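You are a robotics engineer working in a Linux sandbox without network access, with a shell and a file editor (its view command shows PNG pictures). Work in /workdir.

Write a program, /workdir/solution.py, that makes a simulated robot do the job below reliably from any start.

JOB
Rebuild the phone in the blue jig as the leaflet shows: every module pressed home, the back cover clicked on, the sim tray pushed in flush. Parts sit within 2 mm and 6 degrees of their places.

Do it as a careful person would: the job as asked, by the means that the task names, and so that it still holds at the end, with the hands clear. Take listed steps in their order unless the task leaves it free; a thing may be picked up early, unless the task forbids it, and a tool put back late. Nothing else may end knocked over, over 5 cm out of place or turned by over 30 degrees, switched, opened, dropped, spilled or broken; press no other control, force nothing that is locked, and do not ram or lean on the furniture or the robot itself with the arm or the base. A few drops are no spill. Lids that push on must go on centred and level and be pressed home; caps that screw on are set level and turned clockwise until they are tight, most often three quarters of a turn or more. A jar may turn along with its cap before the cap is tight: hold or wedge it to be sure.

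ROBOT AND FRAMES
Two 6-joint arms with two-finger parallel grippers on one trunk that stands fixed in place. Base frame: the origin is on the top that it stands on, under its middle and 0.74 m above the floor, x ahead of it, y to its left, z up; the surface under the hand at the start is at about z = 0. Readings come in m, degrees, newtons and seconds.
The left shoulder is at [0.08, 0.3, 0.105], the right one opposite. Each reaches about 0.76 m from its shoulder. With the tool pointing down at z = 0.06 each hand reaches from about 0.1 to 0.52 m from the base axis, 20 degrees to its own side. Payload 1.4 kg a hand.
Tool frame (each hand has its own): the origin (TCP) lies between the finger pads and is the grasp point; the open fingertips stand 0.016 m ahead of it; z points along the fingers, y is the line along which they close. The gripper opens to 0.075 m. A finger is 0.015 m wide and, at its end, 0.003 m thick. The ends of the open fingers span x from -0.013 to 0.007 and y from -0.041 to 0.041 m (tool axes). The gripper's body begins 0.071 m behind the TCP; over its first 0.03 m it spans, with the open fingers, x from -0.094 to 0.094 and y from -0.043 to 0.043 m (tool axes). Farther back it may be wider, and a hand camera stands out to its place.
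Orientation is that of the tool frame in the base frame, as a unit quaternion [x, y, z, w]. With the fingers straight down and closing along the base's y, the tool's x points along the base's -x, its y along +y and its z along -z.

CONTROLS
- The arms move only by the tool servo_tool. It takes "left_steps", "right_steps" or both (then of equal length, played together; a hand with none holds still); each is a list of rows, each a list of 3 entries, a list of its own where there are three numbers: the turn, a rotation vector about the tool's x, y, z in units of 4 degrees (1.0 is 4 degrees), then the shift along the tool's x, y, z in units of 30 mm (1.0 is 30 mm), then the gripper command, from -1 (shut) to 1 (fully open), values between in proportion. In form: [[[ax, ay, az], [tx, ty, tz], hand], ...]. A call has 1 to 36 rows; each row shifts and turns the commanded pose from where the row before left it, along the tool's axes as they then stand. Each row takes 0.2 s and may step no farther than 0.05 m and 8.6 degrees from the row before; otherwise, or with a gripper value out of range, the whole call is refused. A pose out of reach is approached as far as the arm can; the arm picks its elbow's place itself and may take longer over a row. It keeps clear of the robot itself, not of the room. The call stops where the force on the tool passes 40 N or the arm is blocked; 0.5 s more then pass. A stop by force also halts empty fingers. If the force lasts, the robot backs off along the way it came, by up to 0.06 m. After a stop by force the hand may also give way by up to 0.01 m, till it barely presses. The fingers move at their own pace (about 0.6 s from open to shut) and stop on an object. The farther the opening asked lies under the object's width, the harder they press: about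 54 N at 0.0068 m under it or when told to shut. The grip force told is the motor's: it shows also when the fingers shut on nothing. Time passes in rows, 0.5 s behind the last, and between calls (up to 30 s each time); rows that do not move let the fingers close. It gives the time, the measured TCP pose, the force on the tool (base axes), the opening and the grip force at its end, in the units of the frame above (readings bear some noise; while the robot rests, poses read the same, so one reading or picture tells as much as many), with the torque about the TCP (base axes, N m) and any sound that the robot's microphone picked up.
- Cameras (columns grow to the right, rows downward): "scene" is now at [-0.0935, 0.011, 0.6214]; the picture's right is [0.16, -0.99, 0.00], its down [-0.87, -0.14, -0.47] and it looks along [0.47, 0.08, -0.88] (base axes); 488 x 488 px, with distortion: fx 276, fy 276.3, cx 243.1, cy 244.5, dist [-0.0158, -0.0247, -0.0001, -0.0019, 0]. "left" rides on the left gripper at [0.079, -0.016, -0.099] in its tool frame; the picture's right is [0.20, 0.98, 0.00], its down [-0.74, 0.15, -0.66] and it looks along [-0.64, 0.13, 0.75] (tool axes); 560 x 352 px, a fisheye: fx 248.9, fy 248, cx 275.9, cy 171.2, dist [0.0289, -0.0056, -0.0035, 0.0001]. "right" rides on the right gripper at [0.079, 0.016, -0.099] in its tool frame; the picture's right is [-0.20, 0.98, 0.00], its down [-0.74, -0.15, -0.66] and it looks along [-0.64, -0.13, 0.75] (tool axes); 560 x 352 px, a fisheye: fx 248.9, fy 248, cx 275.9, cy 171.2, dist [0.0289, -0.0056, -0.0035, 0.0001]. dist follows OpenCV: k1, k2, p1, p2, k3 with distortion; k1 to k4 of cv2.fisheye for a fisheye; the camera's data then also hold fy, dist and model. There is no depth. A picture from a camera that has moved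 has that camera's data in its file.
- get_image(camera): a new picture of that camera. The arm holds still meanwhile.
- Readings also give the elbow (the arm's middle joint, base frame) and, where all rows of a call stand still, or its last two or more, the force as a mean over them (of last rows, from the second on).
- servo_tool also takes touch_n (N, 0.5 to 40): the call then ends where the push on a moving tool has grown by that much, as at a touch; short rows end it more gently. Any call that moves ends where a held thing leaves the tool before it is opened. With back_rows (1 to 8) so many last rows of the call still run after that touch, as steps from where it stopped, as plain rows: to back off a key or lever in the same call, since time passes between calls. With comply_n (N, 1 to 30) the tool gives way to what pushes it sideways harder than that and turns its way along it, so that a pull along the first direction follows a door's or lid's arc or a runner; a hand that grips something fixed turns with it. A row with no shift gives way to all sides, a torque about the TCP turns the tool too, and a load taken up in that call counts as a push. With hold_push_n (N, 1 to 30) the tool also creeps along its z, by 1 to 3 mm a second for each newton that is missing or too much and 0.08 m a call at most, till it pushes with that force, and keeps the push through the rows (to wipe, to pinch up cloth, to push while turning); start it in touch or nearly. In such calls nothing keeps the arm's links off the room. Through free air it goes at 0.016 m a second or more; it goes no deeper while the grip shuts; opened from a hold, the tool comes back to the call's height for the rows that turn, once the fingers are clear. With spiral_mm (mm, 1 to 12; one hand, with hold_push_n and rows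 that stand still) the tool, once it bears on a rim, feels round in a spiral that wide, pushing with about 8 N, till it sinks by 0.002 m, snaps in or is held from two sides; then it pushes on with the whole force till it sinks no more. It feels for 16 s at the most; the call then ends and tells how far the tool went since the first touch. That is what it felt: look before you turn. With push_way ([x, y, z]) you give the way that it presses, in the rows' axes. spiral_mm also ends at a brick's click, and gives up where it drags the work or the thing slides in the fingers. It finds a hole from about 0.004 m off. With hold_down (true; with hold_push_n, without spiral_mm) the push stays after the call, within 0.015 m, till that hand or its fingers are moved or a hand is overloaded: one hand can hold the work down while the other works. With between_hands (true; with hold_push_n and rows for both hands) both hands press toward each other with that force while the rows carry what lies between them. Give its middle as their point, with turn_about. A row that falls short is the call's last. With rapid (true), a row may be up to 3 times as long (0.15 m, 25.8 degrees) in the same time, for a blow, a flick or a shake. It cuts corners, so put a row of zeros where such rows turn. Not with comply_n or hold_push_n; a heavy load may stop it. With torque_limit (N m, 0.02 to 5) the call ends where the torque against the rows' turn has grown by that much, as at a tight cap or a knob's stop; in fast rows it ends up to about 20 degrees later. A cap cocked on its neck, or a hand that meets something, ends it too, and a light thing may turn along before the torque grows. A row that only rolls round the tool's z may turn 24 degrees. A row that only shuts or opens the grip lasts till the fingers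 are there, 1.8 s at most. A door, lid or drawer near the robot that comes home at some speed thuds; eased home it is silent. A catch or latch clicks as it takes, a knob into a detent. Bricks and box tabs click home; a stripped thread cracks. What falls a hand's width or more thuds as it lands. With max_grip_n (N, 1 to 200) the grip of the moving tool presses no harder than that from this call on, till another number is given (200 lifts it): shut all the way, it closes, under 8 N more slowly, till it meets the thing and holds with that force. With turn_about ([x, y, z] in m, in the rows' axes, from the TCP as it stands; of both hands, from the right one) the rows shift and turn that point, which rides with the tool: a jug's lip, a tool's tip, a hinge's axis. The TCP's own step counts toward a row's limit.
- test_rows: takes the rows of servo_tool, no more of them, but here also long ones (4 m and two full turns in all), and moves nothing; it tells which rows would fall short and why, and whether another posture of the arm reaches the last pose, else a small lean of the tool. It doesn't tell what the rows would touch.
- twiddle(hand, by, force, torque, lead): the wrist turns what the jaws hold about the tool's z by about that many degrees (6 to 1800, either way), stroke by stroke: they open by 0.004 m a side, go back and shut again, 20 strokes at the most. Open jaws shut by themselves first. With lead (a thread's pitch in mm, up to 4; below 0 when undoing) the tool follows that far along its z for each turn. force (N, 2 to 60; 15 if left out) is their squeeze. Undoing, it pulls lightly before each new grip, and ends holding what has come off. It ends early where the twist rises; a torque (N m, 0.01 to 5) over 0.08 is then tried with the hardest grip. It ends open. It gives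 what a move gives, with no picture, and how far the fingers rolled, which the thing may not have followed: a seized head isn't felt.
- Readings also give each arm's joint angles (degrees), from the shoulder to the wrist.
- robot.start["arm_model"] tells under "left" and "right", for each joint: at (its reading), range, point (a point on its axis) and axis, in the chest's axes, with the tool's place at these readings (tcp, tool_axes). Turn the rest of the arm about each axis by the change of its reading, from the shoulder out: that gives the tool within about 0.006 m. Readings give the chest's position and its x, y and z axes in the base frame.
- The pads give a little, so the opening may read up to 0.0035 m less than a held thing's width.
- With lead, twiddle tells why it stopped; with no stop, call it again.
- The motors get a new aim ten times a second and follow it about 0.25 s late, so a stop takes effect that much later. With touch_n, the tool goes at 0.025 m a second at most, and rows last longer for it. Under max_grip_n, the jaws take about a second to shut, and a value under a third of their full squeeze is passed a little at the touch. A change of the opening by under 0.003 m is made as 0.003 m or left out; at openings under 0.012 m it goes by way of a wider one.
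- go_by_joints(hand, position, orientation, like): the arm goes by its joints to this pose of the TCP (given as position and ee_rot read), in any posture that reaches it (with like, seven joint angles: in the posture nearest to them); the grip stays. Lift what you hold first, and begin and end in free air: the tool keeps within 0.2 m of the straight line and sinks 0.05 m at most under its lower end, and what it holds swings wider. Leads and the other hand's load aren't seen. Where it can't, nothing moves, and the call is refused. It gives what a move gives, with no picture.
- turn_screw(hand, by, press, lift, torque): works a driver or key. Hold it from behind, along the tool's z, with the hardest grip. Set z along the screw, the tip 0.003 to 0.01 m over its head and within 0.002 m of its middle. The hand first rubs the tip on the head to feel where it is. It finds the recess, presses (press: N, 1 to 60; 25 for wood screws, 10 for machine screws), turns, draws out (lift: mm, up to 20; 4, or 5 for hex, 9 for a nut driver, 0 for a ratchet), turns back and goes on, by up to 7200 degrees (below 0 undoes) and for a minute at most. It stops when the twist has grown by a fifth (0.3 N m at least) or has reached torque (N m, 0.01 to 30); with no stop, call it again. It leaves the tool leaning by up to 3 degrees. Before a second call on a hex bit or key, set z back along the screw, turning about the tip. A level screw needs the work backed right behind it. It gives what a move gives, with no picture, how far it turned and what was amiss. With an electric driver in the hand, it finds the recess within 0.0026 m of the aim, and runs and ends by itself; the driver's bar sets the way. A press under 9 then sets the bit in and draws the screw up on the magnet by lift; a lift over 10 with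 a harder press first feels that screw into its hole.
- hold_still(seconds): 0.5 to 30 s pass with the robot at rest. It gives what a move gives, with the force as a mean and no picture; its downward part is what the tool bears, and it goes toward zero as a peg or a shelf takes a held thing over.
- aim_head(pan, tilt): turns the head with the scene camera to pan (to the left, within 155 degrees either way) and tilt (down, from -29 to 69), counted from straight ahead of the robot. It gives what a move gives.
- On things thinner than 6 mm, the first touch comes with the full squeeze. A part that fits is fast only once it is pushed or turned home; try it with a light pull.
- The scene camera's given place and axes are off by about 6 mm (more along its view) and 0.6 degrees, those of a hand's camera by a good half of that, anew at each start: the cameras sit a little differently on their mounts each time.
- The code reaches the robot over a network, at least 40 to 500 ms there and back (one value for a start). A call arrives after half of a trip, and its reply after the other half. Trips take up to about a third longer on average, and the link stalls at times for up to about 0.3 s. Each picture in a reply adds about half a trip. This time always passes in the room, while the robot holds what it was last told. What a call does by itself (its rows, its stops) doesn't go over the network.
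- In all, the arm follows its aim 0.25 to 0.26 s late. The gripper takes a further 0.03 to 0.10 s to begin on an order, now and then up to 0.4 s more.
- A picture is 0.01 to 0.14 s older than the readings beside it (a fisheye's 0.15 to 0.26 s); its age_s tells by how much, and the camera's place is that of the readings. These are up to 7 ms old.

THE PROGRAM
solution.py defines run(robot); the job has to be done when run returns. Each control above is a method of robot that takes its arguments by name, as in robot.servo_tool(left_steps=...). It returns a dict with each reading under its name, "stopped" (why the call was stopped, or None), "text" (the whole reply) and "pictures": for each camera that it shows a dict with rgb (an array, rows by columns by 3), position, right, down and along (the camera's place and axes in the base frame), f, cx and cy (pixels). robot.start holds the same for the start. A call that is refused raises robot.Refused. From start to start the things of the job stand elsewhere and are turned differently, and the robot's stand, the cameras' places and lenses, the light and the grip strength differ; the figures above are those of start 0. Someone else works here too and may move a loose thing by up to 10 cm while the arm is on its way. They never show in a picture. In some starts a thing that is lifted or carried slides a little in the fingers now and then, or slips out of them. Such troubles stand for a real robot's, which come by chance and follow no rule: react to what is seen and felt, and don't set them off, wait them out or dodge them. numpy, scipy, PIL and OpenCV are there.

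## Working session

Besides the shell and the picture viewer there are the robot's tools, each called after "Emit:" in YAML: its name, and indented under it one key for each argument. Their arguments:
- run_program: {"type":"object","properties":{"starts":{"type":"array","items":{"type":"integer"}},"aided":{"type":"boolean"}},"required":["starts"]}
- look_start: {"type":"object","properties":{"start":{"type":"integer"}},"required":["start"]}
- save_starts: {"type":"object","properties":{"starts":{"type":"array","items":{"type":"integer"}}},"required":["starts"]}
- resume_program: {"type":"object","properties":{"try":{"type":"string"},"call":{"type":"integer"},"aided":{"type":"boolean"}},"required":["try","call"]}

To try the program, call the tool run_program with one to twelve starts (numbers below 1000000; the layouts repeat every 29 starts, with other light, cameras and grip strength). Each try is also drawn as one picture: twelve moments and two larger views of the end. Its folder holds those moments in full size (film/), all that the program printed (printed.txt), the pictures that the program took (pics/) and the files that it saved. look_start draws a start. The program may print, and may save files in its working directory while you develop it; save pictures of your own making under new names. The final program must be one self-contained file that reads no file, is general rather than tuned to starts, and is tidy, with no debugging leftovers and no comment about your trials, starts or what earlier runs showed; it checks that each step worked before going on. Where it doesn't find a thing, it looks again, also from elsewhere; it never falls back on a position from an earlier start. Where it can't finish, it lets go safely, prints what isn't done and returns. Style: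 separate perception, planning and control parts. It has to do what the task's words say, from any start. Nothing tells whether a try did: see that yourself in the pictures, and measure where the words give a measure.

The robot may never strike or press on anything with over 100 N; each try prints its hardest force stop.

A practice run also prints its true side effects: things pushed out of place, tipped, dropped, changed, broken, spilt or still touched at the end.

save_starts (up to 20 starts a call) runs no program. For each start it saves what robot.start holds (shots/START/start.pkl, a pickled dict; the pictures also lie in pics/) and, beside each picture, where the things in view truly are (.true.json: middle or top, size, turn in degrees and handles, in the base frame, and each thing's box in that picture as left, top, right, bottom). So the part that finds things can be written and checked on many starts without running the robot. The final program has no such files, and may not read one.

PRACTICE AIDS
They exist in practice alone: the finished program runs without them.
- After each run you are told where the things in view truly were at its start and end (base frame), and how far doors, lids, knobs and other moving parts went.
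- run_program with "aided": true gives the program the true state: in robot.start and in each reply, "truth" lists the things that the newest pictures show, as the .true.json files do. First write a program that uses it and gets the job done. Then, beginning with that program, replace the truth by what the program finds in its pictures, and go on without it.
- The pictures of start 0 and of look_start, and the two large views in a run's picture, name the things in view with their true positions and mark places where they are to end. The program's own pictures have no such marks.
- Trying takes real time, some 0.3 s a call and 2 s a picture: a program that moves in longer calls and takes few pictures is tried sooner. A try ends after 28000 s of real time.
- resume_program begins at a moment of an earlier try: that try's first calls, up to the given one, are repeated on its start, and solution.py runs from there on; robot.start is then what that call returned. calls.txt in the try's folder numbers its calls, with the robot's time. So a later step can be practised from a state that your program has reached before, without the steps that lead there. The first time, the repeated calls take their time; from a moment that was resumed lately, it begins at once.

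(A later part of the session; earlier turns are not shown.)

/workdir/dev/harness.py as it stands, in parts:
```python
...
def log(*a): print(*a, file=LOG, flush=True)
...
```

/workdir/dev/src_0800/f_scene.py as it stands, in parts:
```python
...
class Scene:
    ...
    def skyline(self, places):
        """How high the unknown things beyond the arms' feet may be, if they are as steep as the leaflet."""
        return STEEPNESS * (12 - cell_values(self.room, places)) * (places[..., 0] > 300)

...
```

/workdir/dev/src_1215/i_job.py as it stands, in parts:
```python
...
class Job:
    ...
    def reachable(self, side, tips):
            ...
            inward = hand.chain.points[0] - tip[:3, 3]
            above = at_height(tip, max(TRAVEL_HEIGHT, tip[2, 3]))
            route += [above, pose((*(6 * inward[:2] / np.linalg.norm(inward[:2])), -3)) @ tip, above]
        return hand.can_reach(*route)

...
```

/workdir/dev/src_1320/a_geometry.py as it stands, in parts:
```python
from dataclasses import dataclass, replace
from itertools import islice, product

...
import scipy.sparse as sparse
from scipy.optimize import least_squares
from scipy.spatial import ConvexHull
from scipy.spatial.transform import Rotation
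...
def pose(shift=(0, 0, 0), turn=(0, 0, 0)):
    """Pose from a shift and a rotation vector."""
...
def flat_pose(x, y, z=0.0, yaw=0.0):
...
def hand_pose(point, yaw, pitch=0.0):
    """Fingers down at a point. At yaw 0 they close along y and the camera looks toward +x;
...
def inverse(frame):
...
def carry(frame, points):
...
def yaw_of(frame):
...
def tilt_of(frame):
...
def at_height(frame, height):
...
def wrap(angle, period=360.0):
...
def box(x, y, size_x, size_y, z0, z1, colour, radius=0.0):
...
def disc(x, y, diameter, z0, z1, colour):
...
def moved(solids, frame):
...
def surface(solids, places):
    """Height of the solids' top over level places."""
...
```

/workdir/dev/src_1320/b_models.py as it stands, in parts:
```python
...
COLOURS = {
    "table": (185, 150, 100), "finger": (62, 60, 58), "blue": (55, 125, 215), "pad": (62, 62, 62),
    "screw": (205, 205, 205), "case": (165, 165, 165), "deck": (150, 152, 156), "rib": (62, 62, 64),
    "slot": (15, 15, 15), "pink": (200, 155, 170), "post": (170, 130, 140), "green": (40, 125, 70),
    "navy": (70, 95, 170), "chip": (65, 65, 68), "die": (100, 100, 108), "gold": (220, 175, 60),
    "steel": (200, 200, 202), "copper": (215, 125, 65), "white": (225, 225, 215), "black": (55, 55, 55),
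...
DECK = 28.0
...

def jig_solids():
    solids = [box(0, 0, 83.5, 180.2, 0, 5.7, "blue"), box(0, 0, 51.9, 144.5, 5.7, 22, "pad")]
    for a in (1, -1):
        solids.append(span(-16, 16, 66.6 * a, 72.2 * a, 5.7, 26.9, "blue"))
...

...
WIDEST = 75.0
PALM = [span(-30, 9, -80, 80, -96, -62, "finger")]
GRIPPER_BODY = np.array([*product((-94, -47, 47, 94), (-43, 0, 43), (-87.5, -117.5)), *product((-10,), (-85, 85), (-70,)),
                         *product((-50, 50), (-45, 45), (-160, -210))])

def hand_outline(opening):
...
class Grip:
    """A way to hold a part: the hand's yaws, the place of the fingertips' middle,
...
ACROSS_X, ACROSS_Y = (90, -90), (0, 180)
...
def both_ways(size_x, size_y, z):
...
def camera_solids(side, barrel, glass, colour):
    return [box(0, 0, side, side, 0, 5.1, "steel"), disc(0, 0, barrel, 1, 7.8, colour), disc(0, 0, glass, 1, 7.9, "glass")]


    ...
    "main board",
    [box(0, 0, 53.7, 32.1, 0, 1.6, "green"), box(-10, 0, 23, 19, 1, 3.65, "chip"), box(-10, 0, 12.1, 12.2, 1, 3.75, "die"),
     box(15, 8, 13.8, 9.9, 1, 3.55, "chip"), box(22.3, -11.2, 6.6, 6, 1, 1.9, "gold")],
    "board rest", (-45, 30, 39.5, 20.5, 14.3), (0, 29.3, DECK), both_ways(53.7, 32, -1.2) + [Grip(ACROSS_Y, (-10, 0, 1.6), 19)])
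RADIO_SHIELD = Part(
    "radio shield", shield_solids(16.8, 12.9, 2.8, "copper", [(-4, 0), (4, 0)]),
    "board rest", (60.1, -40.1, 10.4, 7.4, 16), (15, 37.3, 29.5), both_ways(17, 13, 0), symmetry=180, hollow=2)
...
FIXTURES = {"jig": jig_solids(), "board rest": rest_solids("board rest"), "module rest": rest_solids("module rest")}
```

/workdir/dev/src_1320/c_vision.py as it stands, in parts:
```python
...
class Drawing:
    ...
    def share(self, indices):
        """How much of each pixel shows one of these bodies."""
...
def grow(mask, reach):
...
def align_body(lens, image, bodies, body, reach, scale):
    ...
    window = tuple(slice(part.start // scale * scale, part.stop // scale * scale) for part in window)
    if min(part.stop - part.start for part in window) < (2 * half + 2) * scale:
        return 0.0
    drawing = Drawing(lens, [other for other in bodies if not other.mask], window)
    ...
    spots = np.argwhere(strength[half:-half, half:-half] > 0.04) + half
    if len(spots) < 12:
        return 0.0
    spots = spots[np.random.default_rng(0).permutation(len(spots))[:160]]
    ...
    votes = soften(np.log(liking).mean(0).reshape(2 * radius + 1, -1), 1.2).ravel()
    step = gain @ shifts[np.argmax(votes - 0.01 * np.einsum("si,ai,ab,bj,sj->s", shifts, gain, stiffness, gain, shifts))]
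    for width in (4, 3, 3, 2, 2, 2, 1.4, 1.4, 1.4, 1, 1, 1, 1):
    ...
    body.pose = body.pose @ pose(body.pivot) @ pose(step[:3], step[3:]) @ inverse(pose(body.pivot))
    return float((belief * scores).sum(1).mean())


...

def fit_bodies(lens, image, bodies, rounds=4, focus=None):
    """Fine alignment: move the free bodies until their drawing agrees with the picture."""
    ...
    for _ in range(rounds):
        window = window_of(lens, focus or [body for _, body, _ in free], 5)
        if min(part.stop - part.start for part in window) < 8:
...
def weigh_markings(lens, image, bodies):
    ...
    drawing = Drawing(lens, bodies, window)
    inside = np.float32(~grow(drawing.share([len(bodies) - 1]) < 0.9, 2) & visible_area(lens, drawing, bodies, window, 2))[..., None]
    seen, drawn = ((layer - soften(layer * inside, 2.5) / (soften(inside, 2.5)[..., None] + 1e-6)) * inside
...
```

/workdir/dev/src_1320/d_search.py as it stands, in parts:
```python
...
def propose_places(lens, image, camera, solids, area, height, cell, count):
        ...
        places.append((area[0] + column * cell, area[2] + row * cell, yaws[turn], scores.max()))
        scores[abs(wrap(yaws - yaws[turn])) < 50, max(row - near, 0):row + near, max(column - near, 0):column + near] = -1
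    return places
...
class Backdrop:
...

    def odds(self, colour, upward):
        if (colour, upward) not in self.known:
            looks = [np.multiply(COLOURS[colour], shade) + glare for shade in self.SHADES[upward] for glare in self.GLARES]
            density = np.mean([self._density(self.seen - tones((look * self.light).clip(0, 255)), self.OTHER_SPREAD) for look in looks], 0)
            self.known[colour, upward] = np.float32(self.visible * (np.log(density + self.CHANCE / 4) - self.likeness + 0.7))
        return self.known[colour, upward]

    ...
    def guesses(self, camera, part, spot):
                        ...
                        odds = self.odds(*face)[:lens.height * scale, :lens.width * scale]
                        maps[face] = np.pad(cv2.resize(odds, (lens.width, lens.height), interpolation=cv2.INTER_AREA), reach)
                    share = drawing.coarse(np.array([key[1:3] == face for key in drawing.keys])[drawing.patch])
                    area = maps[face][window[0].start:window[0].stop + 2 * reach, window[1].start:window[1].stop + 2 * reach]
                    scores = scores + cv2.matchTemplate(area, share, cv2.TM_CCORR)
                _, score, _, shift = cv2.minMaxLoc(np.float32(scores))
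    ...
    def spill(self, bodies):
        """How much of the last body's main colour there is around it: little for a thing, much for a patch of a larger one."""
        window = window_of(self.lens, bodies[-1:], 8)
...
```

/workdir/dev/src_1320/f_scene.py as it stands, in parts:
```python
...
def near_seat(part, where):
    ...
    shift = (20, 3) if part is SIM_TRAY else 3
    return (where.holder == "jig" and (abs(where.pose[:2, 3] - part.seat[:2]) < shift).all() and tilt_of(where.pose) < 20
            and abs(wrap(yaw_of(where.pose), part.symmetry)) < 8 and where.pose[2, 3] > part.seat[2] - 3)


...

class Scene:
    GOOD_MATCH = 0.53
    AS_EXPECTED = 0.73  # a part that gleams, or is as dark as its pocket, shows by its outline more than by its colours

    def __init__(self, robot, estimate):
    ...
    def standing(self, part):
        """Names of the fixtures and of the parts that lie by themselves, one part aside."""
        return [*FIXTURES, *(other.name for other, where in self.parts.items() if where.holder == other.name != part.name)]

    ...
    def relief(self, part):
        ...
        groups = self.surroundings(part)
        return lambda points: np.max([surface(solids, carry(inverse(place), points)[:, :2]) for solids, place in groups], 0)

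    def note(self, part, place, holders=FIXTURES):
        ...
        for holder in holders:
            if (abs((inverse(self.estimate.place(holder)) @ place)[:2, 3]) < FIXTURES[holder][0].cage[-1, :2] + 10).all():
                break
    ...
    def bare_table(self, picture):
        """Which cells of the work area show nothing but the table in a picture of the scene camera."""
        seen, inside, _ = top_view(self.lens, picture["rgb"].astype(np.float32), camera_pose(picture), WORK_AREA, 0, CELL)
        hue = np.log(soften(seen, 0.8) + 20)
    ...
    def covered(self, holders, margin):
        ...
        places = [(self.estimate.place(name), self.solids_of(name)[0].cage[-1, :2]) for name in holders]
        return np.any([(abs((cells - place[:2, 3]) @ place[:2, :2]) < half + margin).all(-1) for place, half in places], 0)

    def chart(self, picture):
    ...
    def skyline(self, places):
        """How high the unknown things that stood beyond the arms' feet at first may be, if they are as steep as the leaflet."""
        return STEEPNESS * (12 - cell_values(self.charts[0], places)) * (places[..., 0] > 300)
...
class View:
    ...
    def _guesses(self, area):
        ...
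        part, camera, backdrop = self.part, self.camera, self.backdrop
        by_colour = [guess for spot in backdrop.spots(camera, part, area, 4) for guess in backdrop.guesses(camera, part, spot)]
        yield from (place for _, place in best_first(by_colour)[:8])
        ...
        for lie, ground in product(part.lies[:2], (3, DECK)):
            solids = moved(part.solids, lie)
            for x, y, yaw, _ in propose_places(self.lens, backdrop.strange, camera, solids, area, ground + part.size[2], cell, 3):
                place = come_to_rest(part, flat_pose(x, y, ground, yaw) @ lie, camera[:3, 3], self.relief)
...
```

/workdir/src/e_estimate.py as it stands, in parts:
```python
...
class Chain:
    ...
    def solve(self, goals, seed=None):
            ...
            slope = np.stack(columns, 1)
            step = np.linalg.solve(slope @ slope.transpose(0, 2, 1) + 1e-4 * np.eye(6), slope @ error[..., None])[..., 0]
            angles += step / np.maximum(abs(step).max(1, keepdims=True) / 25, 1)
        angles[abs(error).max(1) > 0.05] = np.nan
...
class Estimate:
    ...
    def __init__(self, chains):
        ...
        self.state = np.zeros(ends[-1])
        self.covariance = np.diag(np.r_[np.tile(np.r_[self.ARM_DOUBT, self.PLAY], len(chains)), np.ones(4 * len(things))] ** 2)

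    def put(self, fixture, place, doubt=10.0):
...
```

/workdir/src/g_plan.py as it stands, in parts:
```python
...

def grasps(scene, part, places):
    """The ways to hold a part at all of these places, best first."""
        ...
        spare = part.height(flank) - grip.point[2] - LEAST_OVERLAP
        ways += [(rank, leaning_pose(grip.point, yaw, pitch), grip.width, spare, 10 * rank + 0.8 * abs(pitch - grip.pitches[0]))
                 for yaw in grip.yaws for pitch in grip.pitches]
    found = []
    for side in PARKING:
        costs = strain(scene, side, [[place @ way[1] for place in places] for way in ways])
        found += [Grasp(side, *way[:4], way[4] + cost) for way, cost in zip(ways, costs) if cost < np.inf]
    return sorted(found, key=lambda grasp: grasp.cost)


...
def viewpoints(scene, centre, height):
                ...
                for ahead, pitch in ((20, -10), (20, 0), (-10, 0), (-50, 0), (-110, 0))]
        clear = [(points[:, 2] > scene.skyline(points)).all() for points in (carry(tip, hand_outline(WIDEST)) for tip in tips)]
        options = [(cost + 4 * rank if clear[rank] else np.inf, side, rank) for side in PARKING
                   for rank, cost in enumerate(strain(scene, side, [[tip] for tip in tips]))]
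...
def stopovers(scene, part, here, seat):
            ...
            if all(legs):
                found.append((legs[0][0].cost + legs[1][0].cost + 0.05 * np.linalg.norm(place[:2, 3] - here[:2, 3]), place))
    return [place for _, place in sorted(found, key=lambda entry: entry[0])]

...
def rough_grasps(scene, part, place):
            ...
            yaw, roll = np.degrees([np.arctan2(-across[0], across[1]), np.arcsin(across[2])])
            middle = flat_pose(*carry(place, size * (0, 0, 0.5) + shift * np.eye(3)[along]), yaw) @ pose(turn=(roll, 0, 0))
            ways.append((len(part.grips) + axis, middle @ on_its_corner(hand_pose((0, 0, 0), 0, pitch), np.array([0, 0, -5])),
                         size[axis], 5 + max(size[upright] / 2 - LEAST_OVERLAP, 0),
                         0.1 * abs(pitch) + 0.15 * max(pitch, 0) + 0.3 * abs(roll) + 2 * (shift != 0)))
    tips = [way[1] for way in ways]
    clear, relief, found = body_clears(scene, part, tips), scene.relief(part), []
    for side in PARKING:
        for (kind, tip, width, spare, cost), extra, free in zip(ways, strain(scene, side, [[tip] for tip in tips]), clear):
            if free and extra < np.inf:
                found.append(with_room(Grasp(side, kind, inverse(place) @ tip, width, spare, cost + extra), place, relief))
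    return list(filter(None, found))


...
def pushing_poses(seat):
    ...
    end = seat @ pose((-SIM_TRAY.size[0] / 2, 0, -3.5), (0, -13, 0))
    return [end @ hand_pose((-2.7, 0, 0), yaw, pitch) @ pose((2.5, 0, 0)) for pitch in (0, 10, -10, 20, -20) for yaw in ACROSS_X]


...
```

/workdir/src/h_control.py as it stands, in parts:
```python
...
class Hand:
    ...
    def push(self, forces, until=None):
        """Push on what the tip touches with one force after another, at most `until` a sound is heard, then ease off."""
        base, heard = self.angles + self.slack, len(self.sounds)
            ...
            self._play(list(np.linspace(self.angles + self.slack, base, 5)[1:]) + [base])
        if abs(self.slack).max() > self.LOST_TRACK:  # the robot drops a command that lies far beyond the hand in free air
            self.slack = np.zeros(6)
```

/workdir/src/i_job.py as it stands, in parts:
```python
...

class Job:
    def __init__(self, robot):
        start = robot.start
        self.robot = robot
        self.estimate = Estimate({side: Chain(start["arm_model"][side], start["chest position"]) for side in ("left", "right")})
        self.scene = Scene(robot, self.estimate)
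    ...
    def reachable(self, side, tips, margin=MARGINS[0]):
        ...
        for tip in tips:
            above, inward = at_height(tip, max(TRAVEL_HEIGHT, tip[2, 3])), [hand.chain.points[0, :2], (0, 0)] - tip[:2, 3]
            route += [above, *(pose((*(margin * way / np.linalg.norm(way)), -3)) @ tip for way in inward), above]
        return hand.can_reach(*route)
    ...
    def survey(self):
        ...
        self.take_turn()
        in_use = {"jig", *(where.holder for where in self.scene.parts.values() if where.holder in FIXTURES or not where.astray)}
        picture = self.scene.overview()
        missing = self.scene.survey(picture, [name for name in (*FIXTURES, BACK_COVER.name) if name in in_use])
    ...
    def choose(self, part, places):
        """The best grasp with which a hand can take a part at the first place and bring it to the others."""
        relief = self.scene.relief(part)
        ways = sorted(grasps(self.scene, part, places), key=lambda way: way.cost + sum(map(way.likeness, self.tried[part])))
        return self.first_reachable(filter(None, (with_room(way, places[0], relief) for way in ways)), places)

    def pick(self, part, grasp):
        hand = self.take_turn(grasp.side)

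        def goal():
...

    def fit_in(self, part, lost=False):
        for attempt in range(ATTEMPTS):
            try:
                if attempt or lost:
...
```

```bash
cd /workdir && cp -r src dev/src_1440 && PYTHONPATH=dev python - <<'E'
from sub import sub
sub('src/a_geometry.py', [
("from dataclasses import dataclass, replace\n", '''"""Rebuilds the phone in the blue jig, part by part in the leaflet's order.

Perception draws models of the jig, the rests and the parts into the cameras' pictures and fits them there.
A Kalman filter turns these fits into the true places of the things and of the fingertips.
Planning picks a hand and a grasp for each part, and ways to regrasp or turn over one that lies badly.
Control takes each part, lets it go just over its seat, presses it home and checks the outcome.
"""

from dataclasses import dataclass, replace
'''),
("from scipy.optimize import least_squares\n", ""),
])
sub('src/b_models.py', [
('''GRIPPER_BODY = np.array([*product((-94, -47, 47, 94), (-43, 0, 43), (-87.5, -117.5)), *product((-10,), (-85, 85), (-70,)),
                         *product((-50, 50), (-45, 45), (-160, -210))])''',
'''GRIPPER_BODY = np.array([*product((-94, -47, 47, 94), (-43, 0, 43), (-87.5, -117.5)),
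                         *product((-10,), (-85, 85), (-70,)), *product((-50, 50), (-45, 45), (-160, -210))])'''),
('''    return [box(0, 0, side, side, 0, 5.1, "steel"), disc(0, 0, barrel, 1, 7.8, colour), disc(0, 0, glass, 1, 7.9, "glass")]''',
'''    return [box(0, 0, side, side, 0, 5.1, "steel"),
            disc(0, 0, barrel, 1, 7.8, colour), disc(0, 0, glass, 1, 7.9, "glass")]'''),
('''    [box(0, 0, 53.7, 32.1, 0, 1.6, "green"), box(-10, 0, 23, 19, 1, 3.65, "chip"), box(-10, 0, 12.1, 12.2, 1, 3.75, "die"),
     box(15, 8, 13.8, 9.9, 1, 3.55, "chip"), box(22.3, -11.2, 6.6, 6, 1, 1.9, "gold")],
    "board rest", (-45, 30, 39.5, 20.5, 14.3), (0, 29.3, DECK), both_ways(53.7, 32, -1.2) + [Grip(ACROSS_Y, (-10, 0, 1.6), 19)])''',
'''    [box(0, 0, 53.7, 32.1, 0, 1.6, "green"), box(-10, 0, 23, 19, 1, 3.65, "chip"),
     box(-10, 0, 12.1, 12.2, 1, 3.75, "die"), box(15, 8, 13.8, 9.9, 1, 3.55, "chip"),
     box(22.3, -11.2, 6.6, 6, 1, 1.9, "gold")],
    "board rest", (-45, 30, 39.5, 20.5, 14.3), (0, 29.3, DECK),
    both_ways(53.7, 32, -1.2) + [Grip(ACROSS_Y, (-10, 0, 1.6), 19)])'''),
("def jig_solids():\n", 'def jig_solids():\n    """The jig with the open phone frame in it."""\n'),
])
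sub('src/c_vision.py', [
('''    step = gain @ shifts[np.argmax(votes - 0.01 * np.einsum("si,ai,ab,bj,sj->s", shifts, gain, stiffness, gain, shifts))]''',
'''    penalty = 0.01 * np.einsum("si,ai,ab,bj,sj->s", shifts, gain, stiffness, gain, shifts)
    step = gain @ shifts[np.argmax(votes - penalty)]'''),
('''    inside = np.float32(~grow(drawing.share([len(bodies) - 1]) < 0.9, 2) & visible_area(lens, drawing, bodies, window, 2))[..., None]''',
'''    inside = ~grow(drawing.share([len(bodies) - 1]) < 0.9, 2) & visible_area(lens, drawing, bodies, window, 2)
    inside = np.float32(inside)[..., None]'''),
('''(2 * half + 2) * scale:
        return 0.0''','''(2 * half + 2) * scale:
        return'''),
('''    if len(spots) < 12:
        return 0.0''','''    if len(spots) < 12:
        return'''),
("    return float((belief * scores).sum(1).mean())\n",""),
("def fit_bodies(lens, image, bodies, rounds=4, focus=None):","def fit_bodies(lens, image, bodies, rounds):"),
("focus or [body for _, body, _ in free]","[body for _, body, _ in free]"),
])
sub('src/d_search.py', [
('''        scores[abs(wrap(yaws - yaws[turn])) < 50, max(row - near, 0):row + near, max(column - near, 0):column + near] = -1''',
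'''        similar = abs(wrap(yaws - yaws[turn])) < 50
        scores[similar, max(row - near, 0):row + near, max(column - near, 0):column + near] = -1'''),
('''            looks = [np.multiply(COLOURS[colour], shade) + glare for shade in self.SHADES[upward] for glare in self.GLARES]
            density = np.mean([self._density(self.seen - tones((look * self.light).clip(0, 255)), self.OTHER_SPREAD) for look in looks], 0)
            self.known[colour, upward] = np.float32(self.visible * (np.log(density + self.CHANCE / 4) - self.likeness + 0.7))
''','''            looks = [((np.multiply(COLOURS[colour], shade) + glare) * self.light).clip(0, 255)
                     for shade in self.SHADES[upward] for glare in self.GLARES]
            density = np.mean([self._density(self.seen - tones(look), self.OTHER_SPREAD) for look in looks], 0)
            odds = np.log(density + self.CHANCE / 4) - self.likeness + 0.7
            self.known[colour, upward] = np.float32(self.visible * odds)
'''),
('''    def odds(self, colour, upward):
''','''    def odds(self, colour, upward):
        """For each pixel, the log odds that it shows a face of this colour that looks up, or sideways."""
'''),
('''                        maps[face] = np.pad(cv2.resize(odds, (lens.width, lens.height), interpolation=cv2.INTER_AREA), reach)
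''','''                        odds = cv2.resize(odds, (lens.width, lens.height), interpolation=cv2.INTER_AREA)
                        maps[face] = np.pad(odds, reach)
'''),
('''                    area = maps[face][window[0].start:window[0].stop + 2 * reach, window[1].start:window[1].stop + 2 * reach]
''','''                    area = maps[face][tuple(slice(side.start, side.stop + 2 * reach) for side in window)]
'''),
('''"""How much of the last body's main colour there is around it: little for a thing, much for a patch of a larger one."""''',
 '''"""How much of the last body's main colour is around it: little for a thing, much for a patch of one."""'''),
])
sub('src/e_estimate.py', [
('''            step = np.linalg.solve(slope @ slope.transpose(0, 2, 1) + 1e-4 * np.eye(6), slope @ error[..., None])[..., 0]
''','''            normal = slope @ slope.transpose(0, 2, 1) + 1e-4 * np.eye(6)
            step = np.linalg.solve(normal, slope @ error[..., None])[..., 0]
'''),
('''        self.covariance = np.diag(np.r_[np.tile(np.r_[self.ARM_DOUBT, self.PLAY], len(chains)), np.ones(4 * len(things))] ** 2)
''','''        doubts = np.r_[np.tile(np.r_[self.ARM_DOUBT, self.PLAY], len(chains)), np.ones(4 * len(things))]
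        self.covariance = np.diag(doubts ** 2)
'''),
])
sub('src/f_scene.py', [
('''    return (where.holder == "jig" and (abs(where.pose[:2, 3] - part.seat[:2]) < shift).all() and tilt_of(where.pose) < 20
            and abs(wrap(yaw_of(where.pose), part.symmetry)) < 8 and where.pose[2, 3] > part.seat[2] - 3)''',
'''    return (where.holder == "jig" and (abs(where.pose[:2, 3] - part.seat[:2]) < shift).all()
            and where.pose[2, 3] > part.seat[2] - 3
            and tilt_of(where.pose) < 20 and abs(wrap(yaw_of(where.pose), part.symmetry)) < 8)'''),
('''        return [*FIXTURES, *(other.name for other, where in self.parts.items() if where.holder == other.name != part.name)]''',
'''        loose = [other.name for other, where in self.parts.items() if where.holder == other.name != part.name]
        return [*FIXTURES, *loose]'''),
('''        return lambda points: np.max([surface(solids, carry(inverse(place), points)[:, :2]) for solids, place in groups], 0)''',
'''        return lambda points: np.max([surface(solids, carry(inverse(place), points)[:, :2])
                                      for solids, place in groups], 0)'''),
('''            if (abs((inverse(self.estimate.place(holder)) @ place)[:2, 3]) < FIXTURES[holder][0].cage[-1, :2] + 10).all():''',
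'''            offset = (inverse(self.estimate.place(holder)) @ place)[:2, 3]
            if (abs(offset) < FIXTURES[holder][0].cage[-1, :2] + 10).all():'''),
('''        seen, inside, _ = top_view(self.lens, picture["rgb"].astype(np.float32), camera_pose(picture), WORK_AREA, 0, CELL)''',
'''        seen, inside, _ = top_view(self.lens, np.float32(picture["rgb"]), camera_pose(picture), WORK_AREA, 0, CELL)'''),
('''        return np.any([(abs((cells - place[:2, 3]) @ place[:2, :2]) < half + margin).all(-1) for place, half in places], 0)''',
'''        return np.any([(abs((cells - place[:2, 3]) @ place[:2, :2]) < half + margin).all(-1)
                       for place, half in places], 0)'''),
('''"""How high the unknown things that stood beyond the arms' feet at first may be, if they are as steep as the leaflet."""''',
 '''"""How high the unknown things beyond the arms' feet may be, if they are as steep as the leaflet."""'''),
('''        by_colour = [guess for spot in backdrop.spots(camera, part, area, 4) for guess in backdrop.guesses(camera, part, spot)]''',
'''        spots = backdrop.spots(camera, part, area, 4)
        by_colour = [guess for spot in spots for guess in backdrop.guesses(camera, part, spot)]'''),
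('''            solids = moved(part.solids, lie)
            for x, y, yaw, _ in propose_places(self.lens, backdrop.strange, camera, solids, area, ground + part.size[2], cell, 3):''',
'''            solids, height = moved(part.solids, lie), ground + part.size[2]
            for x, y, yaw, _ in propose_places(self.lens, backdrop.strange, camera, solids, area, height, cell, 3):'''),
('''class Scene:
''','''class Scene:
    """The fixtures and the parts as the cameras have shown them."""

'''),
])
sub('src/g_plan.py', [
('''        ways += [(rank, leaning_pose(grip.point, yaw, pitch), grip.width, spare, 10 * rank + 0.8 * abs(pitch - grip.pitches[0]))
                 for yaw in grip.yaws for pitch in grip.pitches]
''','''        for yaw, pitch in product(grip.yaws, grip.pitches):
            cost = 10 * rank + 0.8 * abs(pitch - grip.pitches[0])
            ways.append((rank, leaning_pose(grip.point, yaw, pitch), grip.width, spare, cost))
'''),
('''        clear = [(points[:, 2] > scene.skyline(points)).all() for points in (carry(tip, hand_outline(WIDEST)) for tip in tips)]
''','''        outlines = np.array([carry(tip, hand_outline(WIDEST)) for tip in tips])
        clear = (outlines[..., 2] > scene.skyline(outlines)).all(1)
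'''),
('''                found.append((legs[0][0].cost + legs[1][0].cost + 0.05 * np.linalg.norm(place[:2, 3] - here[:2, 3]), place))
''','''                distance = np.linalg.norm(place[:2, 3] - here[:2, 3])
                found.append((legs[0][0].cost + legs[1][0].cost + 0.05 * distance, place))
'''),
('''            middle = flat_pose(*carry(place, size * (0, 0, 0.5) + shift * np.eye(3)[along]), yaw) @ pose(turn=(roll, 0, 0))
            ways.append((len(part.grips) + axis, middle @ on_its_corner(hand_pose((0, 0, 0), 0, pitch), np.array([0, 0, -5])),
                         size[axis], 5 + max(size[upright] / 2 - LEAST_OVERLAP, 0),
                         0.1 * abs(pitch) + 0.15 * max(pitch, 0) + 0.3 * abs(roll) + 2 * (shift != 0)))
    tips = [way[1] for way in ways]
    clear, relief, found = body_clears(scene, part, tips), scene.relief(part), []
    for side in PARKING:
        for (kind, tip, width, spare, cost), extra, free in zip(ways, strain(scene, side, [[tip] for tip in tips]), clear):
            if free and extra < np.inf:
                found.append(with_room(Grasp(side, kind, inverse(place) @ tip, width, spare, cost + extra), place, relief))
    return list(filter(None, found))
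''','''            middle = flat_pose(*carry(place, size * (0, 0, 0.5) + shift * np.eye(3)[along]), yaw)
            tip = middle @ pose(turn=(roll, 0, 0)) @ on_its_corner(hand_pose((0, 0, 0), 0, pitch), np.array([0, 0, -5]))
            spare = 5 + max(size[upright] / 2 - LEAST_OVERLAP, 0)
            cost = 0.1 * abs(pitch) + 0.15 * max(pitch, 0) + 0.3 * abs(roll) + 2 * (shift != 0)
            if body_clears(scene, part, [tip])[0]:
                ways.append((len(part.grips) + axis, inverse(place) @ tip, size[axis], spare, cost))
    relief = scene.relief(part)
    return list(filter(None, (with_room(grasp, place, relief) for grasp in with_hands(scene, ways, [place]))))
'''),
('''    found = []
    for side in PARKING:
        costs = strain(scene, side, [[place @ way[1] for place in places] for way in ways])
        found += [Grasp(side, *way[:4], way[4] + cost) for way, cost in zip(ways, costs) if cost < np.inf]
    return sorted(found, key=lambda grasp: grasp.cost)
''','''    return with_hands(scene, ways, places)
'''),
('''def grasps(scene, part, places):''','''def with_hands(scene, ways, places):
    """Grasps of some ways to hold a part, by each hand that can hold it so at all of these places, best first."""
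    found = []
    for side in PARKING if ways else ():
        costs = strain(scene, side, [[place @ way[1] for place in places] for way in ways])
        found += [Grasp(side, *way[:4], way[4] + cost) for way, cost in zip(ways, costs) if cost < np.inf]
    return sorted(found, key=lambda grasp: grasp.cost)


def grasps(scene, part, places):'''),
('''    return [end @ hand_pose((-2.7, 0, 0), yaw, pitch) @ pose((2.5, 0, 0)) for pitch in (0, 10, -10, 20, -20) for yaw in ACROSS_X]''',
'''    return [end @ hand_pose((-2.7, 0, 0), yaw, pitch) @ pose((2.5, 0, 0))
            for pitch in (0, 10, -10, 20, -20) for yaw in ACROSS_X]'''),
])
sub('src/h_control.py', [
('''"""Push on what the tip touches with one force after another, at most `until` a sound is heard, then ease off."""''',
 '''"""Push on what the tip touches with one force after another, at most `until` a sound is heard; ease off."""'''),
('''        if abs(self.slack).max() > self.LOST_TRACK:  # the robot drops a command that lies far beyond the hand in free air
''','''        if abs(self.slack).max() > self.LOST_TRACK:  # in free air, the robot drops a command far beyond the hand
'''),
])
sub('src/i_job.py', [
('''        self.estimate = Estimate({side: Chain(start["arm_model"][side], start["chest position"]) for side in ("left", "right")})''',
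'''        self.estimate = Estimate({side: Chain(start["arm_model"][side], start["chest position"]) for side in PARKING})'''),
('''            above, inward = at_height(tip, max(TRAVEL_HEIGHT, tip[2, 3])), [hand.chain.points[0, :2], (0, 0)] - tip[:2, 3]
''','''            above = at_height(tip, max(TRAVEL_HEIGHT, tip[2, 3]))
            inward = [hand.chain.points[0, :2], (0, 0)] - tip[:2, 3]
'''),
('''        in_use = {"jig", *(where.holder for where in self.scene.parts.values() if where.holder in FIXTURES or not where.astray)}
''','''        in_use = {"jig"} | {where.holder for where in self.scene.parts.values()
                            if where.holder in FIXTURES or not where.astray}
'''),
('''        relief = self.scene.relief(part)
        ways = sorted(grasps(self.scene, part, places), key=lambda way: way.cost + sum(map(way.likeness, self.tried[part])))
''','''        relief, tried = self.scene.relief(part), self.tried[part]
        ways = sorted(grasps(self.scene, part, places), key=lambda way: way.cost + sum(map(way.likeness, tried)))
'''),
('''class Job:
''','''class Job:
    """One hand works at a time, while the other waits out of the way."""

'''),
('''    def pick(self, part, grasp):
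''','''    def pick(self, part, grasp):
        """Come down over a part, looking on the way, grip it and lift it."""
'''),
('''    def fit_in(self, part, lost=False):
''','''    def fit_in(self, part, lost=False):
        """Build a part in, starting over after each mishap."""
'''),
])
E
./build.sh && python dev/tidy.py; awk 'length>120' solution.py; cd dev;  OMP_NUM_THREADS=1 python t65.py 039_start124 2>&1 | cut -c1-170 | grep -E "180|NONE|Error"
```

```text
never read: ['run']
2308 lines; >120: 0 >130: 0
log/dev left: []
no docstring: ['run', '__post_init__', '__init__', '__init__', '__init__', '_fit_colours', '__init__', '__init__', '__init__']
port board 180 [418.  19.] right pitch 25 z 3.7 spare 5.0 | tip [ 260. -350.   34.] pitch -55 roll -0 tilt 100 fall 33 1.9s
main board 180 [165.  24.] right pitch 35 z 3.4 spare 5.0 | tip [ 320. -330.   55.] pitch -65 roll -0 tilt 80 fall 13 2.4s
radio shie 180 [372. 120.] left pitch 25 z 2.5 spare 5.0 | tip [420. 130.  45.] pitch -60 roll -0 tilt 95 fall 43 2.0s
shield pla 180 [253.   7.] right pitch 35 z 3.4 spare 5.1 | tip [220.  30.  45.] pitch -60 roll -0 tilt 85 fall 29 2.3s
earpiece   180 [241.  50.] left pitch -35 z 4.6 spare 6.6 | tip [220.  50.  23.] pitch 50 roll -0 tilt 95 fall 18 1.7s
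small came 180 [435. -23.] left pitch -25 z 3.7 spare 6.2 | tip [360. 170.  23.] pitch 50 roll -0 tilt 105 fall 22 0.7s
large came 180 [325. 167.] left pitch -35 z 4.6 spare 6.2 | tip [420. 110.  23.] pitch 50 roll -0 tilt 95 fall 21 2.1s
large camera 89.99999999999999 [472.86 156.83] NONE
loudspeake 180 [229. -34.] left pitch -35 z 4.6 spare 6.8 | tip [220.  30.  34.] pitch 55 roll -0 tilt 90 fall 19 1.8s
vibration  180 [ 382. -117.] right pitch -25 z 5.4 spare 6.5 | tip [420.  10.  23.] pitch 50 roll -0 tilt 105 fall 21 0.8s
battery    180 [433.  90.] left pitch -25 z 3.7 spare 6.6 | tip [400. 250.  65.] pitch 70 roll -0 tilt 85 fall 29 2.1s
link strip 180 [420. -52.] right pitch -25 z 3.7 spare 5.0 | tip [ 500. -290.   84.] pitch 80 roll -0 tilt 75 fall 21 1.2s
back cover 180 [468.  23.] right pitch 25 z 3.7 spare 7.4 | tip [180. -10. 118.] pitch -80 roll -0 tilt 75 fall 0 0.9s
sim tray   180 [423.   9.] right pitch 35 z 3.4 spare 5.0 | tip [220.  30.  45.] pitch -60 roll -0 tilt 85 fall 39 2.0s
```

```bash
cd /workdir && ls && ls dev | head -100 && cat build.sh && wc -l src/*.py solution.py && ls dev/resume.txt
```

```text
build.sh
dev
pics
runs
shots
solution.py
src
start0
calib.py
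calls.py
core.py
cov.py
ex0.py
exp1.py
exp10.py
exp11.py
exp12.py
exp13.py
exp14.py
exp15.py
exp16.py
exp17.py
exp18.py
exp19.py
exp2.py
exp20.py
exp21.py
exp22.py
exp23.py
exp3.py
exp4.py
exp5.py
exp6.py
exp7.py
exp8.py
exp9.py
f.sh
fin.py
fing.py
fv.pkl
harness.py
hist.py
jigm.py
joints.py
jv.pkl
jv17.pkl
jv2.pkl
jv3.pkl
jv4.pkl
jv5.pkl
jv6.pkl
kin.pkl
kin.py
known.pkl
layouts.pkl
mock.py
o1.txt
o2.txt
parked.pkl
parked.py
partm.out
partm.py
pic.py
recs.py
res44.pkl
res46.pkl
resb44.pkl
resb46.pkl
resc44.pkl
resc46.pkl
rv.pkl
rv2.pkl
sheet.py
shots.py
show.sh
src_0400
src_0600
src_0700
src_0800
src_1000
src_1100
src_1215
src_1320
src_1440
sub.py
t1.py
t10.py
t11.py
t12.py
t13.py
t14.py
t15.py
t16.py
t17.py
t18.py
t2.py
t20.py
t21.py
t22.py
t23.py
t24.py
t25.py
t26.py
t27.py
t28.py
t29.py
t3.py
t30.py
#!/bin/bash
# build.sh [experiment]  : with an argument appends the harness and dev/<experiment>.py; without, strips the dev lines
cd /workdir
if [ -n "$1" ]; then cat src/*.py dev/harness.py dev/$1.py > solution.py
else cat src/*.py | grep -vE '^ *log\(|# dev$' > solution.py; fi
python -m py_compile solution.py && rm -rf __pycache__
   153 src/a_geometry.py
   203 src/b_models.py
   370 src/c_vision.py
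   162 src/d_search.py
   148 src/e_estimate.py
   380 src/f_scene.py
   232 src/g_plan.py
   176 src/h_control.py
   504 src/i_job.py
  2307 solution.py
  4635 totalls: cannot access 'dev/resume.txt': No such file or directory
```

```bash
cd /workdir && cp solution.py dev/final_1430.py && ./build.sh exp12 && cat dev/exp12.py && cat src/h_control.py
```

```text
def main(robot):
    job = Job(robot); instrument(job, robot); restored = restore(job, robot)
    first = LEAFLET_ORDER.index(next(p for p in LEAFLET_ORDER if p.name.startswith(RESUME[2].replace('_', ' ')))) if len(RESUME) > 2 else 0
    last = LEAFLET_ORDER.index(next(p for p in LEAFLET_ORDER if p.name.startswith(RESUME[3].replace('_', ' ')))) if len(RESUME) > 3 else 12
    try:
        restored or job.begin()
        for i, part in list(enumerate(LEAFLET_ORDER))[first:last + 1]:
            if part is BACK_COVER and (i > first or not RESUME): job.inspect(LEAFLET_ORDER[:i])
            job.fit_in(part)
            job.mend(LEAFLET_ORDER[:i + 1])
            log('RESULT', part.name, true_of(robot, part.name), true_of(robot, 'phone frame'))
    except (Trouble, robot.Refused) as t:
        log('STOPPED', t); print('STOPPED', t)
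    job.retire()


# ----------------------------------------------------------------------------
# Control: one hand, moved in true coordinates.
# ----------------------------------------------------------------------------

class Hand:
    """The soft joints trail their command by a `slack`, which is tracked and allowed for.
    The first joint, which bears no weight, also trails its motor by some backlash."""

    ROWS_PER_CALL = 36
    NO_LIMIT = 200
    BLOCKED = 4.0
    BACKLASH = 0.13
    LOST_TRACK = 2.5
    USUAL_SLACK = np.array([0.24, 0.3, 0.15, 0.1, 0.07, 0.08])
    STIFFNESS = np.array([24.4, 24.4, 24.4, 12.0, 12.0, 12.0])
    MOST_SLACK = np.array([0.7, 1.0, 1.0, 0.8, 0.5, 0.5])

    def __init__(self, robot, side, estimate, sounds):
        self.robot, self.side, self.estimate, self.sounds = robot, side, estimate, sounds
        self.chain = estimate.chains[side]
        self._read(robot.start, robot.start[f"{side}_joint angles"][0])
        self.slack = np.zeros(6)
        picture = robot.start["pictures"][side]
        self.lens = Lens(picture)
        self.mount = inverse(camera_pose(picture)) @ self.chain.forward(self.angles) @ TIP_IN_TOOL
        self.asked_opening = self.opening

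    def _read(self, reply, swing):
        tool = np.eye(4)
        tool[:3, :3] = Rotation.from_quat(reply[f"{self.side}_ee_rot"]).as_matrix()
        tool[:3, 3] = np.multiply(reply[f"{self.side}_position"], 1000)
        self.angles = self.chain.solve(tool, np.array(reply[f"{self.side}_joint angles"])[self.chain.used])
        self.angles[0] += np.clip(swing - self.angles[0], -self.BACKLASH, self.BACKLASH)
        self.opening, self.squeeze = reply[f"{self.side}_opening"] * 1000, reply[f"{self.side}_grip_force"]
        self.sounds += [sound for sound in ("snap", "pop") if sound in (reply.get("heard") or "")]

    @property
    def tip(self):
        return self.estimate.tip(self.side, self.angles)

    @property
    def camera(self):
        return self.tip @ inverse(self.mount)

    def picture(self):
        return self.robot.get_image(camera=self.side)["pictures"][self.side]["rgb"].astype(np.float32)

    def _rows(self, commands):
        grip = float(np.clip(2 * self.asked_opening / WIDEST - 1, -1, 1))
        tools = self.chain.forward(np.array([self.angles + self.slack, *commands]))
        return {f"{self.side}_steps": [[(turn_of(step) / 4).tolist(), (step[:3, 3] / 30).tolist(), grip]
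                                       for step in np.linalg.inv(tools[:-1]) @ tools[1:]]}

    def _play(self, commands, **options):
        """Run through joint commands, one to a row. Returns why it stopped early, if it did."""
        for first in range(0, len(commands), self.ROWS_PER_CALL):
            batch = commands[first:first + self.ROWS_PER_CALL]
            swing = self.angles[0]
            for command in batch:
                swing = np.clip(swing, command[0] - 3 * self.BACKLASH, command[0] + 3 * self.BACKLASH)
            reply = self.robot.servo_tool(**self._rows(batch), **options)
            self._read(reply, swing)
            if reply["stopped"] or "out of reach" in reply["text"]:
                self.slack = np.zeros(6)
                return reply["stopped"] or "out of reach"
            self.slack = batch[-1] - self.angles
        return None

    def _between(self, start, end, pace, turning):
        """Even steps of the joints, in which the tool shifts and turns by no more than so much."""
        samples = self.chain.forward(np.linspace(start, end, 9))
        steps = np.linalg.inv(samples[:-1]) @ samples[1:]
        length, turn = (8 * np.linalg.norm(part, axis=1).max() for part in (steps[:, :3, 3], turn_of(steps)))
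        return np.linspace(start, end, int(max(length / pace, turn / turning)) + 2)

    def _path(self, tips, pace, turning=7):
        """Joint angles that take the wrist along straight lines, as far as the joints' limits allow."""
        ends, limits = self.estimate.angles(self.side, tips), (self.chain.limits + (1.5, -1.5)).T
        if self.chain.room(ends).min() < -10:
            raise Trouble(f"the {self.side} hand cannot reach so far")
        path = [self.angles]
        for end in ends.clip(*limits):
            seeds = self._between(path[-1], end, pace, turning)
            line = self.chain.forward(seeds)
            guide = np.c_[(line @ self.chain.roll_centre)[:, :2, 3], line[:, 2, 3]]
            line[:, :3, 3] += np.linspace(guide[0], guide[-1], len(line)) - guide
            angles = self.chain.solve(line, seeds)
            for point in np.where(np.isnan(angles), seeds, angles).clip(*limits)[1:]:
                path += list(self._between(path[-1], point, pace + 10, turning + 0.5)[1:])

    def _lead(self, path):
        """Commands for a path: each joint is led by the slack that its direction takes."""
        slack, commands = self.slack.clip(-self.MOST_SLACK, self.MOST_SLACK), []
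        for before, angles in zip(path, path[1:]):
            change = angles - before
            slack = slack + (np.sign(change) * self.USUAL_SLACK - slack) * np.minimum(abs(change) / 0.08, 1)
            commands.append(angles + slack)
        return commands

    def can_reach(self, *tips):
        """Ask the robot whether the arm gets through these poses without meeting itself."""
        try:
            return "fall short" not in self.robot.test_rows(**self._rows(self._path(tips, 400, 40)[1:]))["text"]
        except (Trouble, self.robot.Refused):
            return False

    def move(self, *tips, opening=None, pace=30.0, free=True):
        """Move through true tip poses. A move through `free` air also corrects the tracked slack."""
        if opening is not None:
            self.asked_opening = opening
        step = twist_of(inverse(self.tip) @ tips[-1])
        self.estimate.stir(self.side, np.linalg.norm(step[:3]) + 2 * np.linalg.norm(step[3:]))
        path = self._path(tips, pace)
        commands = self._lead(path)
        stopped = self._play(commands + commands[-1:])
        if stopped:
            raise Trouble(f"the {self.side} hand did not get through: {stopped}")
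        if free:
            self.slack += 0.3 * (commands[-1] - path[-1] - self.slack)
            self.slack = self.slack.clip(-self.MOST_SLACK, self.MOST_SLACK)

    def miss(self, goal):
        """How far the tip is off a goal: sideways, and in height."""
        offset = self.tip[:3, 3] - goal[:3, 3]
        return np.linalg.norm(offset[:2]), abs(offset[2])

    def settle(self, goal, tolerance, tries=8):
        """Move to a goal and correct by the readings until it is met (sideways, and in height)."""
        for moves in range(tries):
            if np.less(self.miss(goal), tolerance).all():
                break
            log("MISS", moves, np.round(self.miss(goal), 1)) if moves and max(self.miss(goal)) > 2.2 else None
            if moves >= 2 and max(self.miss(goal)) > self.BLOCKED:
                raise Trouble(f"something is in the {self.side} hand's way")
            self.move(goal, pace=6)

    def grip(self, opening, force=None, ease=0.0):
        """Move the fingers alone. The arm gives up a share `ease` of its slack, so as not to creep or press on."""
        self.asked_opening = opening
        self.estimate.stir(self.side, 5)
        command = self.angles + (1 - ease) * self.slack
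        self._play([command] * (4 if force else 1), **({"max_grip_n": force} if force else {}))

    def shut(self):
        """Shut the empty fingers. With no limit on their force they are quick."""
        for _ in range(3):
            if self.opening < 2 and self.asked_opening == 0:
                return
            self.grip(0, self.NO_LIMIT)
        raise Trouble(f"the {self.side} fingers do not shut")

    def close_on(self, width, force):
        """Shut the fingers. Returns whether they hold something of this width, which the pads narrow a little."""
        for ease in (0.7, 0, 0):
            self.grip(0, force, ease)
            if self.squeeze > force / 3:
                break
        return abs(self.opening - width + 0.7) < 1.5

    def push(self, forces, until=None):
        """Push on what the tip touches with one force after another, at most `until` a sound is heard; ease off."""
        base, heard = self.angles + self.slack, len(self.sounds)
        tips = self.chain.forward(self.angles + 0.01 * np.eye(7, 6)) @ TIP_IN_TOOL
        commands = base + forces @ (tips[:6, :3, 3] - tips[6, :3, 3]).T / 0.01 / self.STIFFNESS
        for batch in commands[:, None] if until else [commands]:
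            ramps = zip([self.angles + self.slack, *batch], batch)
            stopped = self._play([row for before, after in ramps for row in ((before + after) / 2, after, after)])
            if stopped or until in self.sounds[heard:]:
                break
        if not stopped:
            self._play(list(np.linspace(self.angles + self.slack, base, 5)[1:]) + [base])
        if abs(self.slack).max() > self.LOST_TRACK:  # in free air, the robot drops a command far beyond the hand
            self.slack = np.zeros(6)
```

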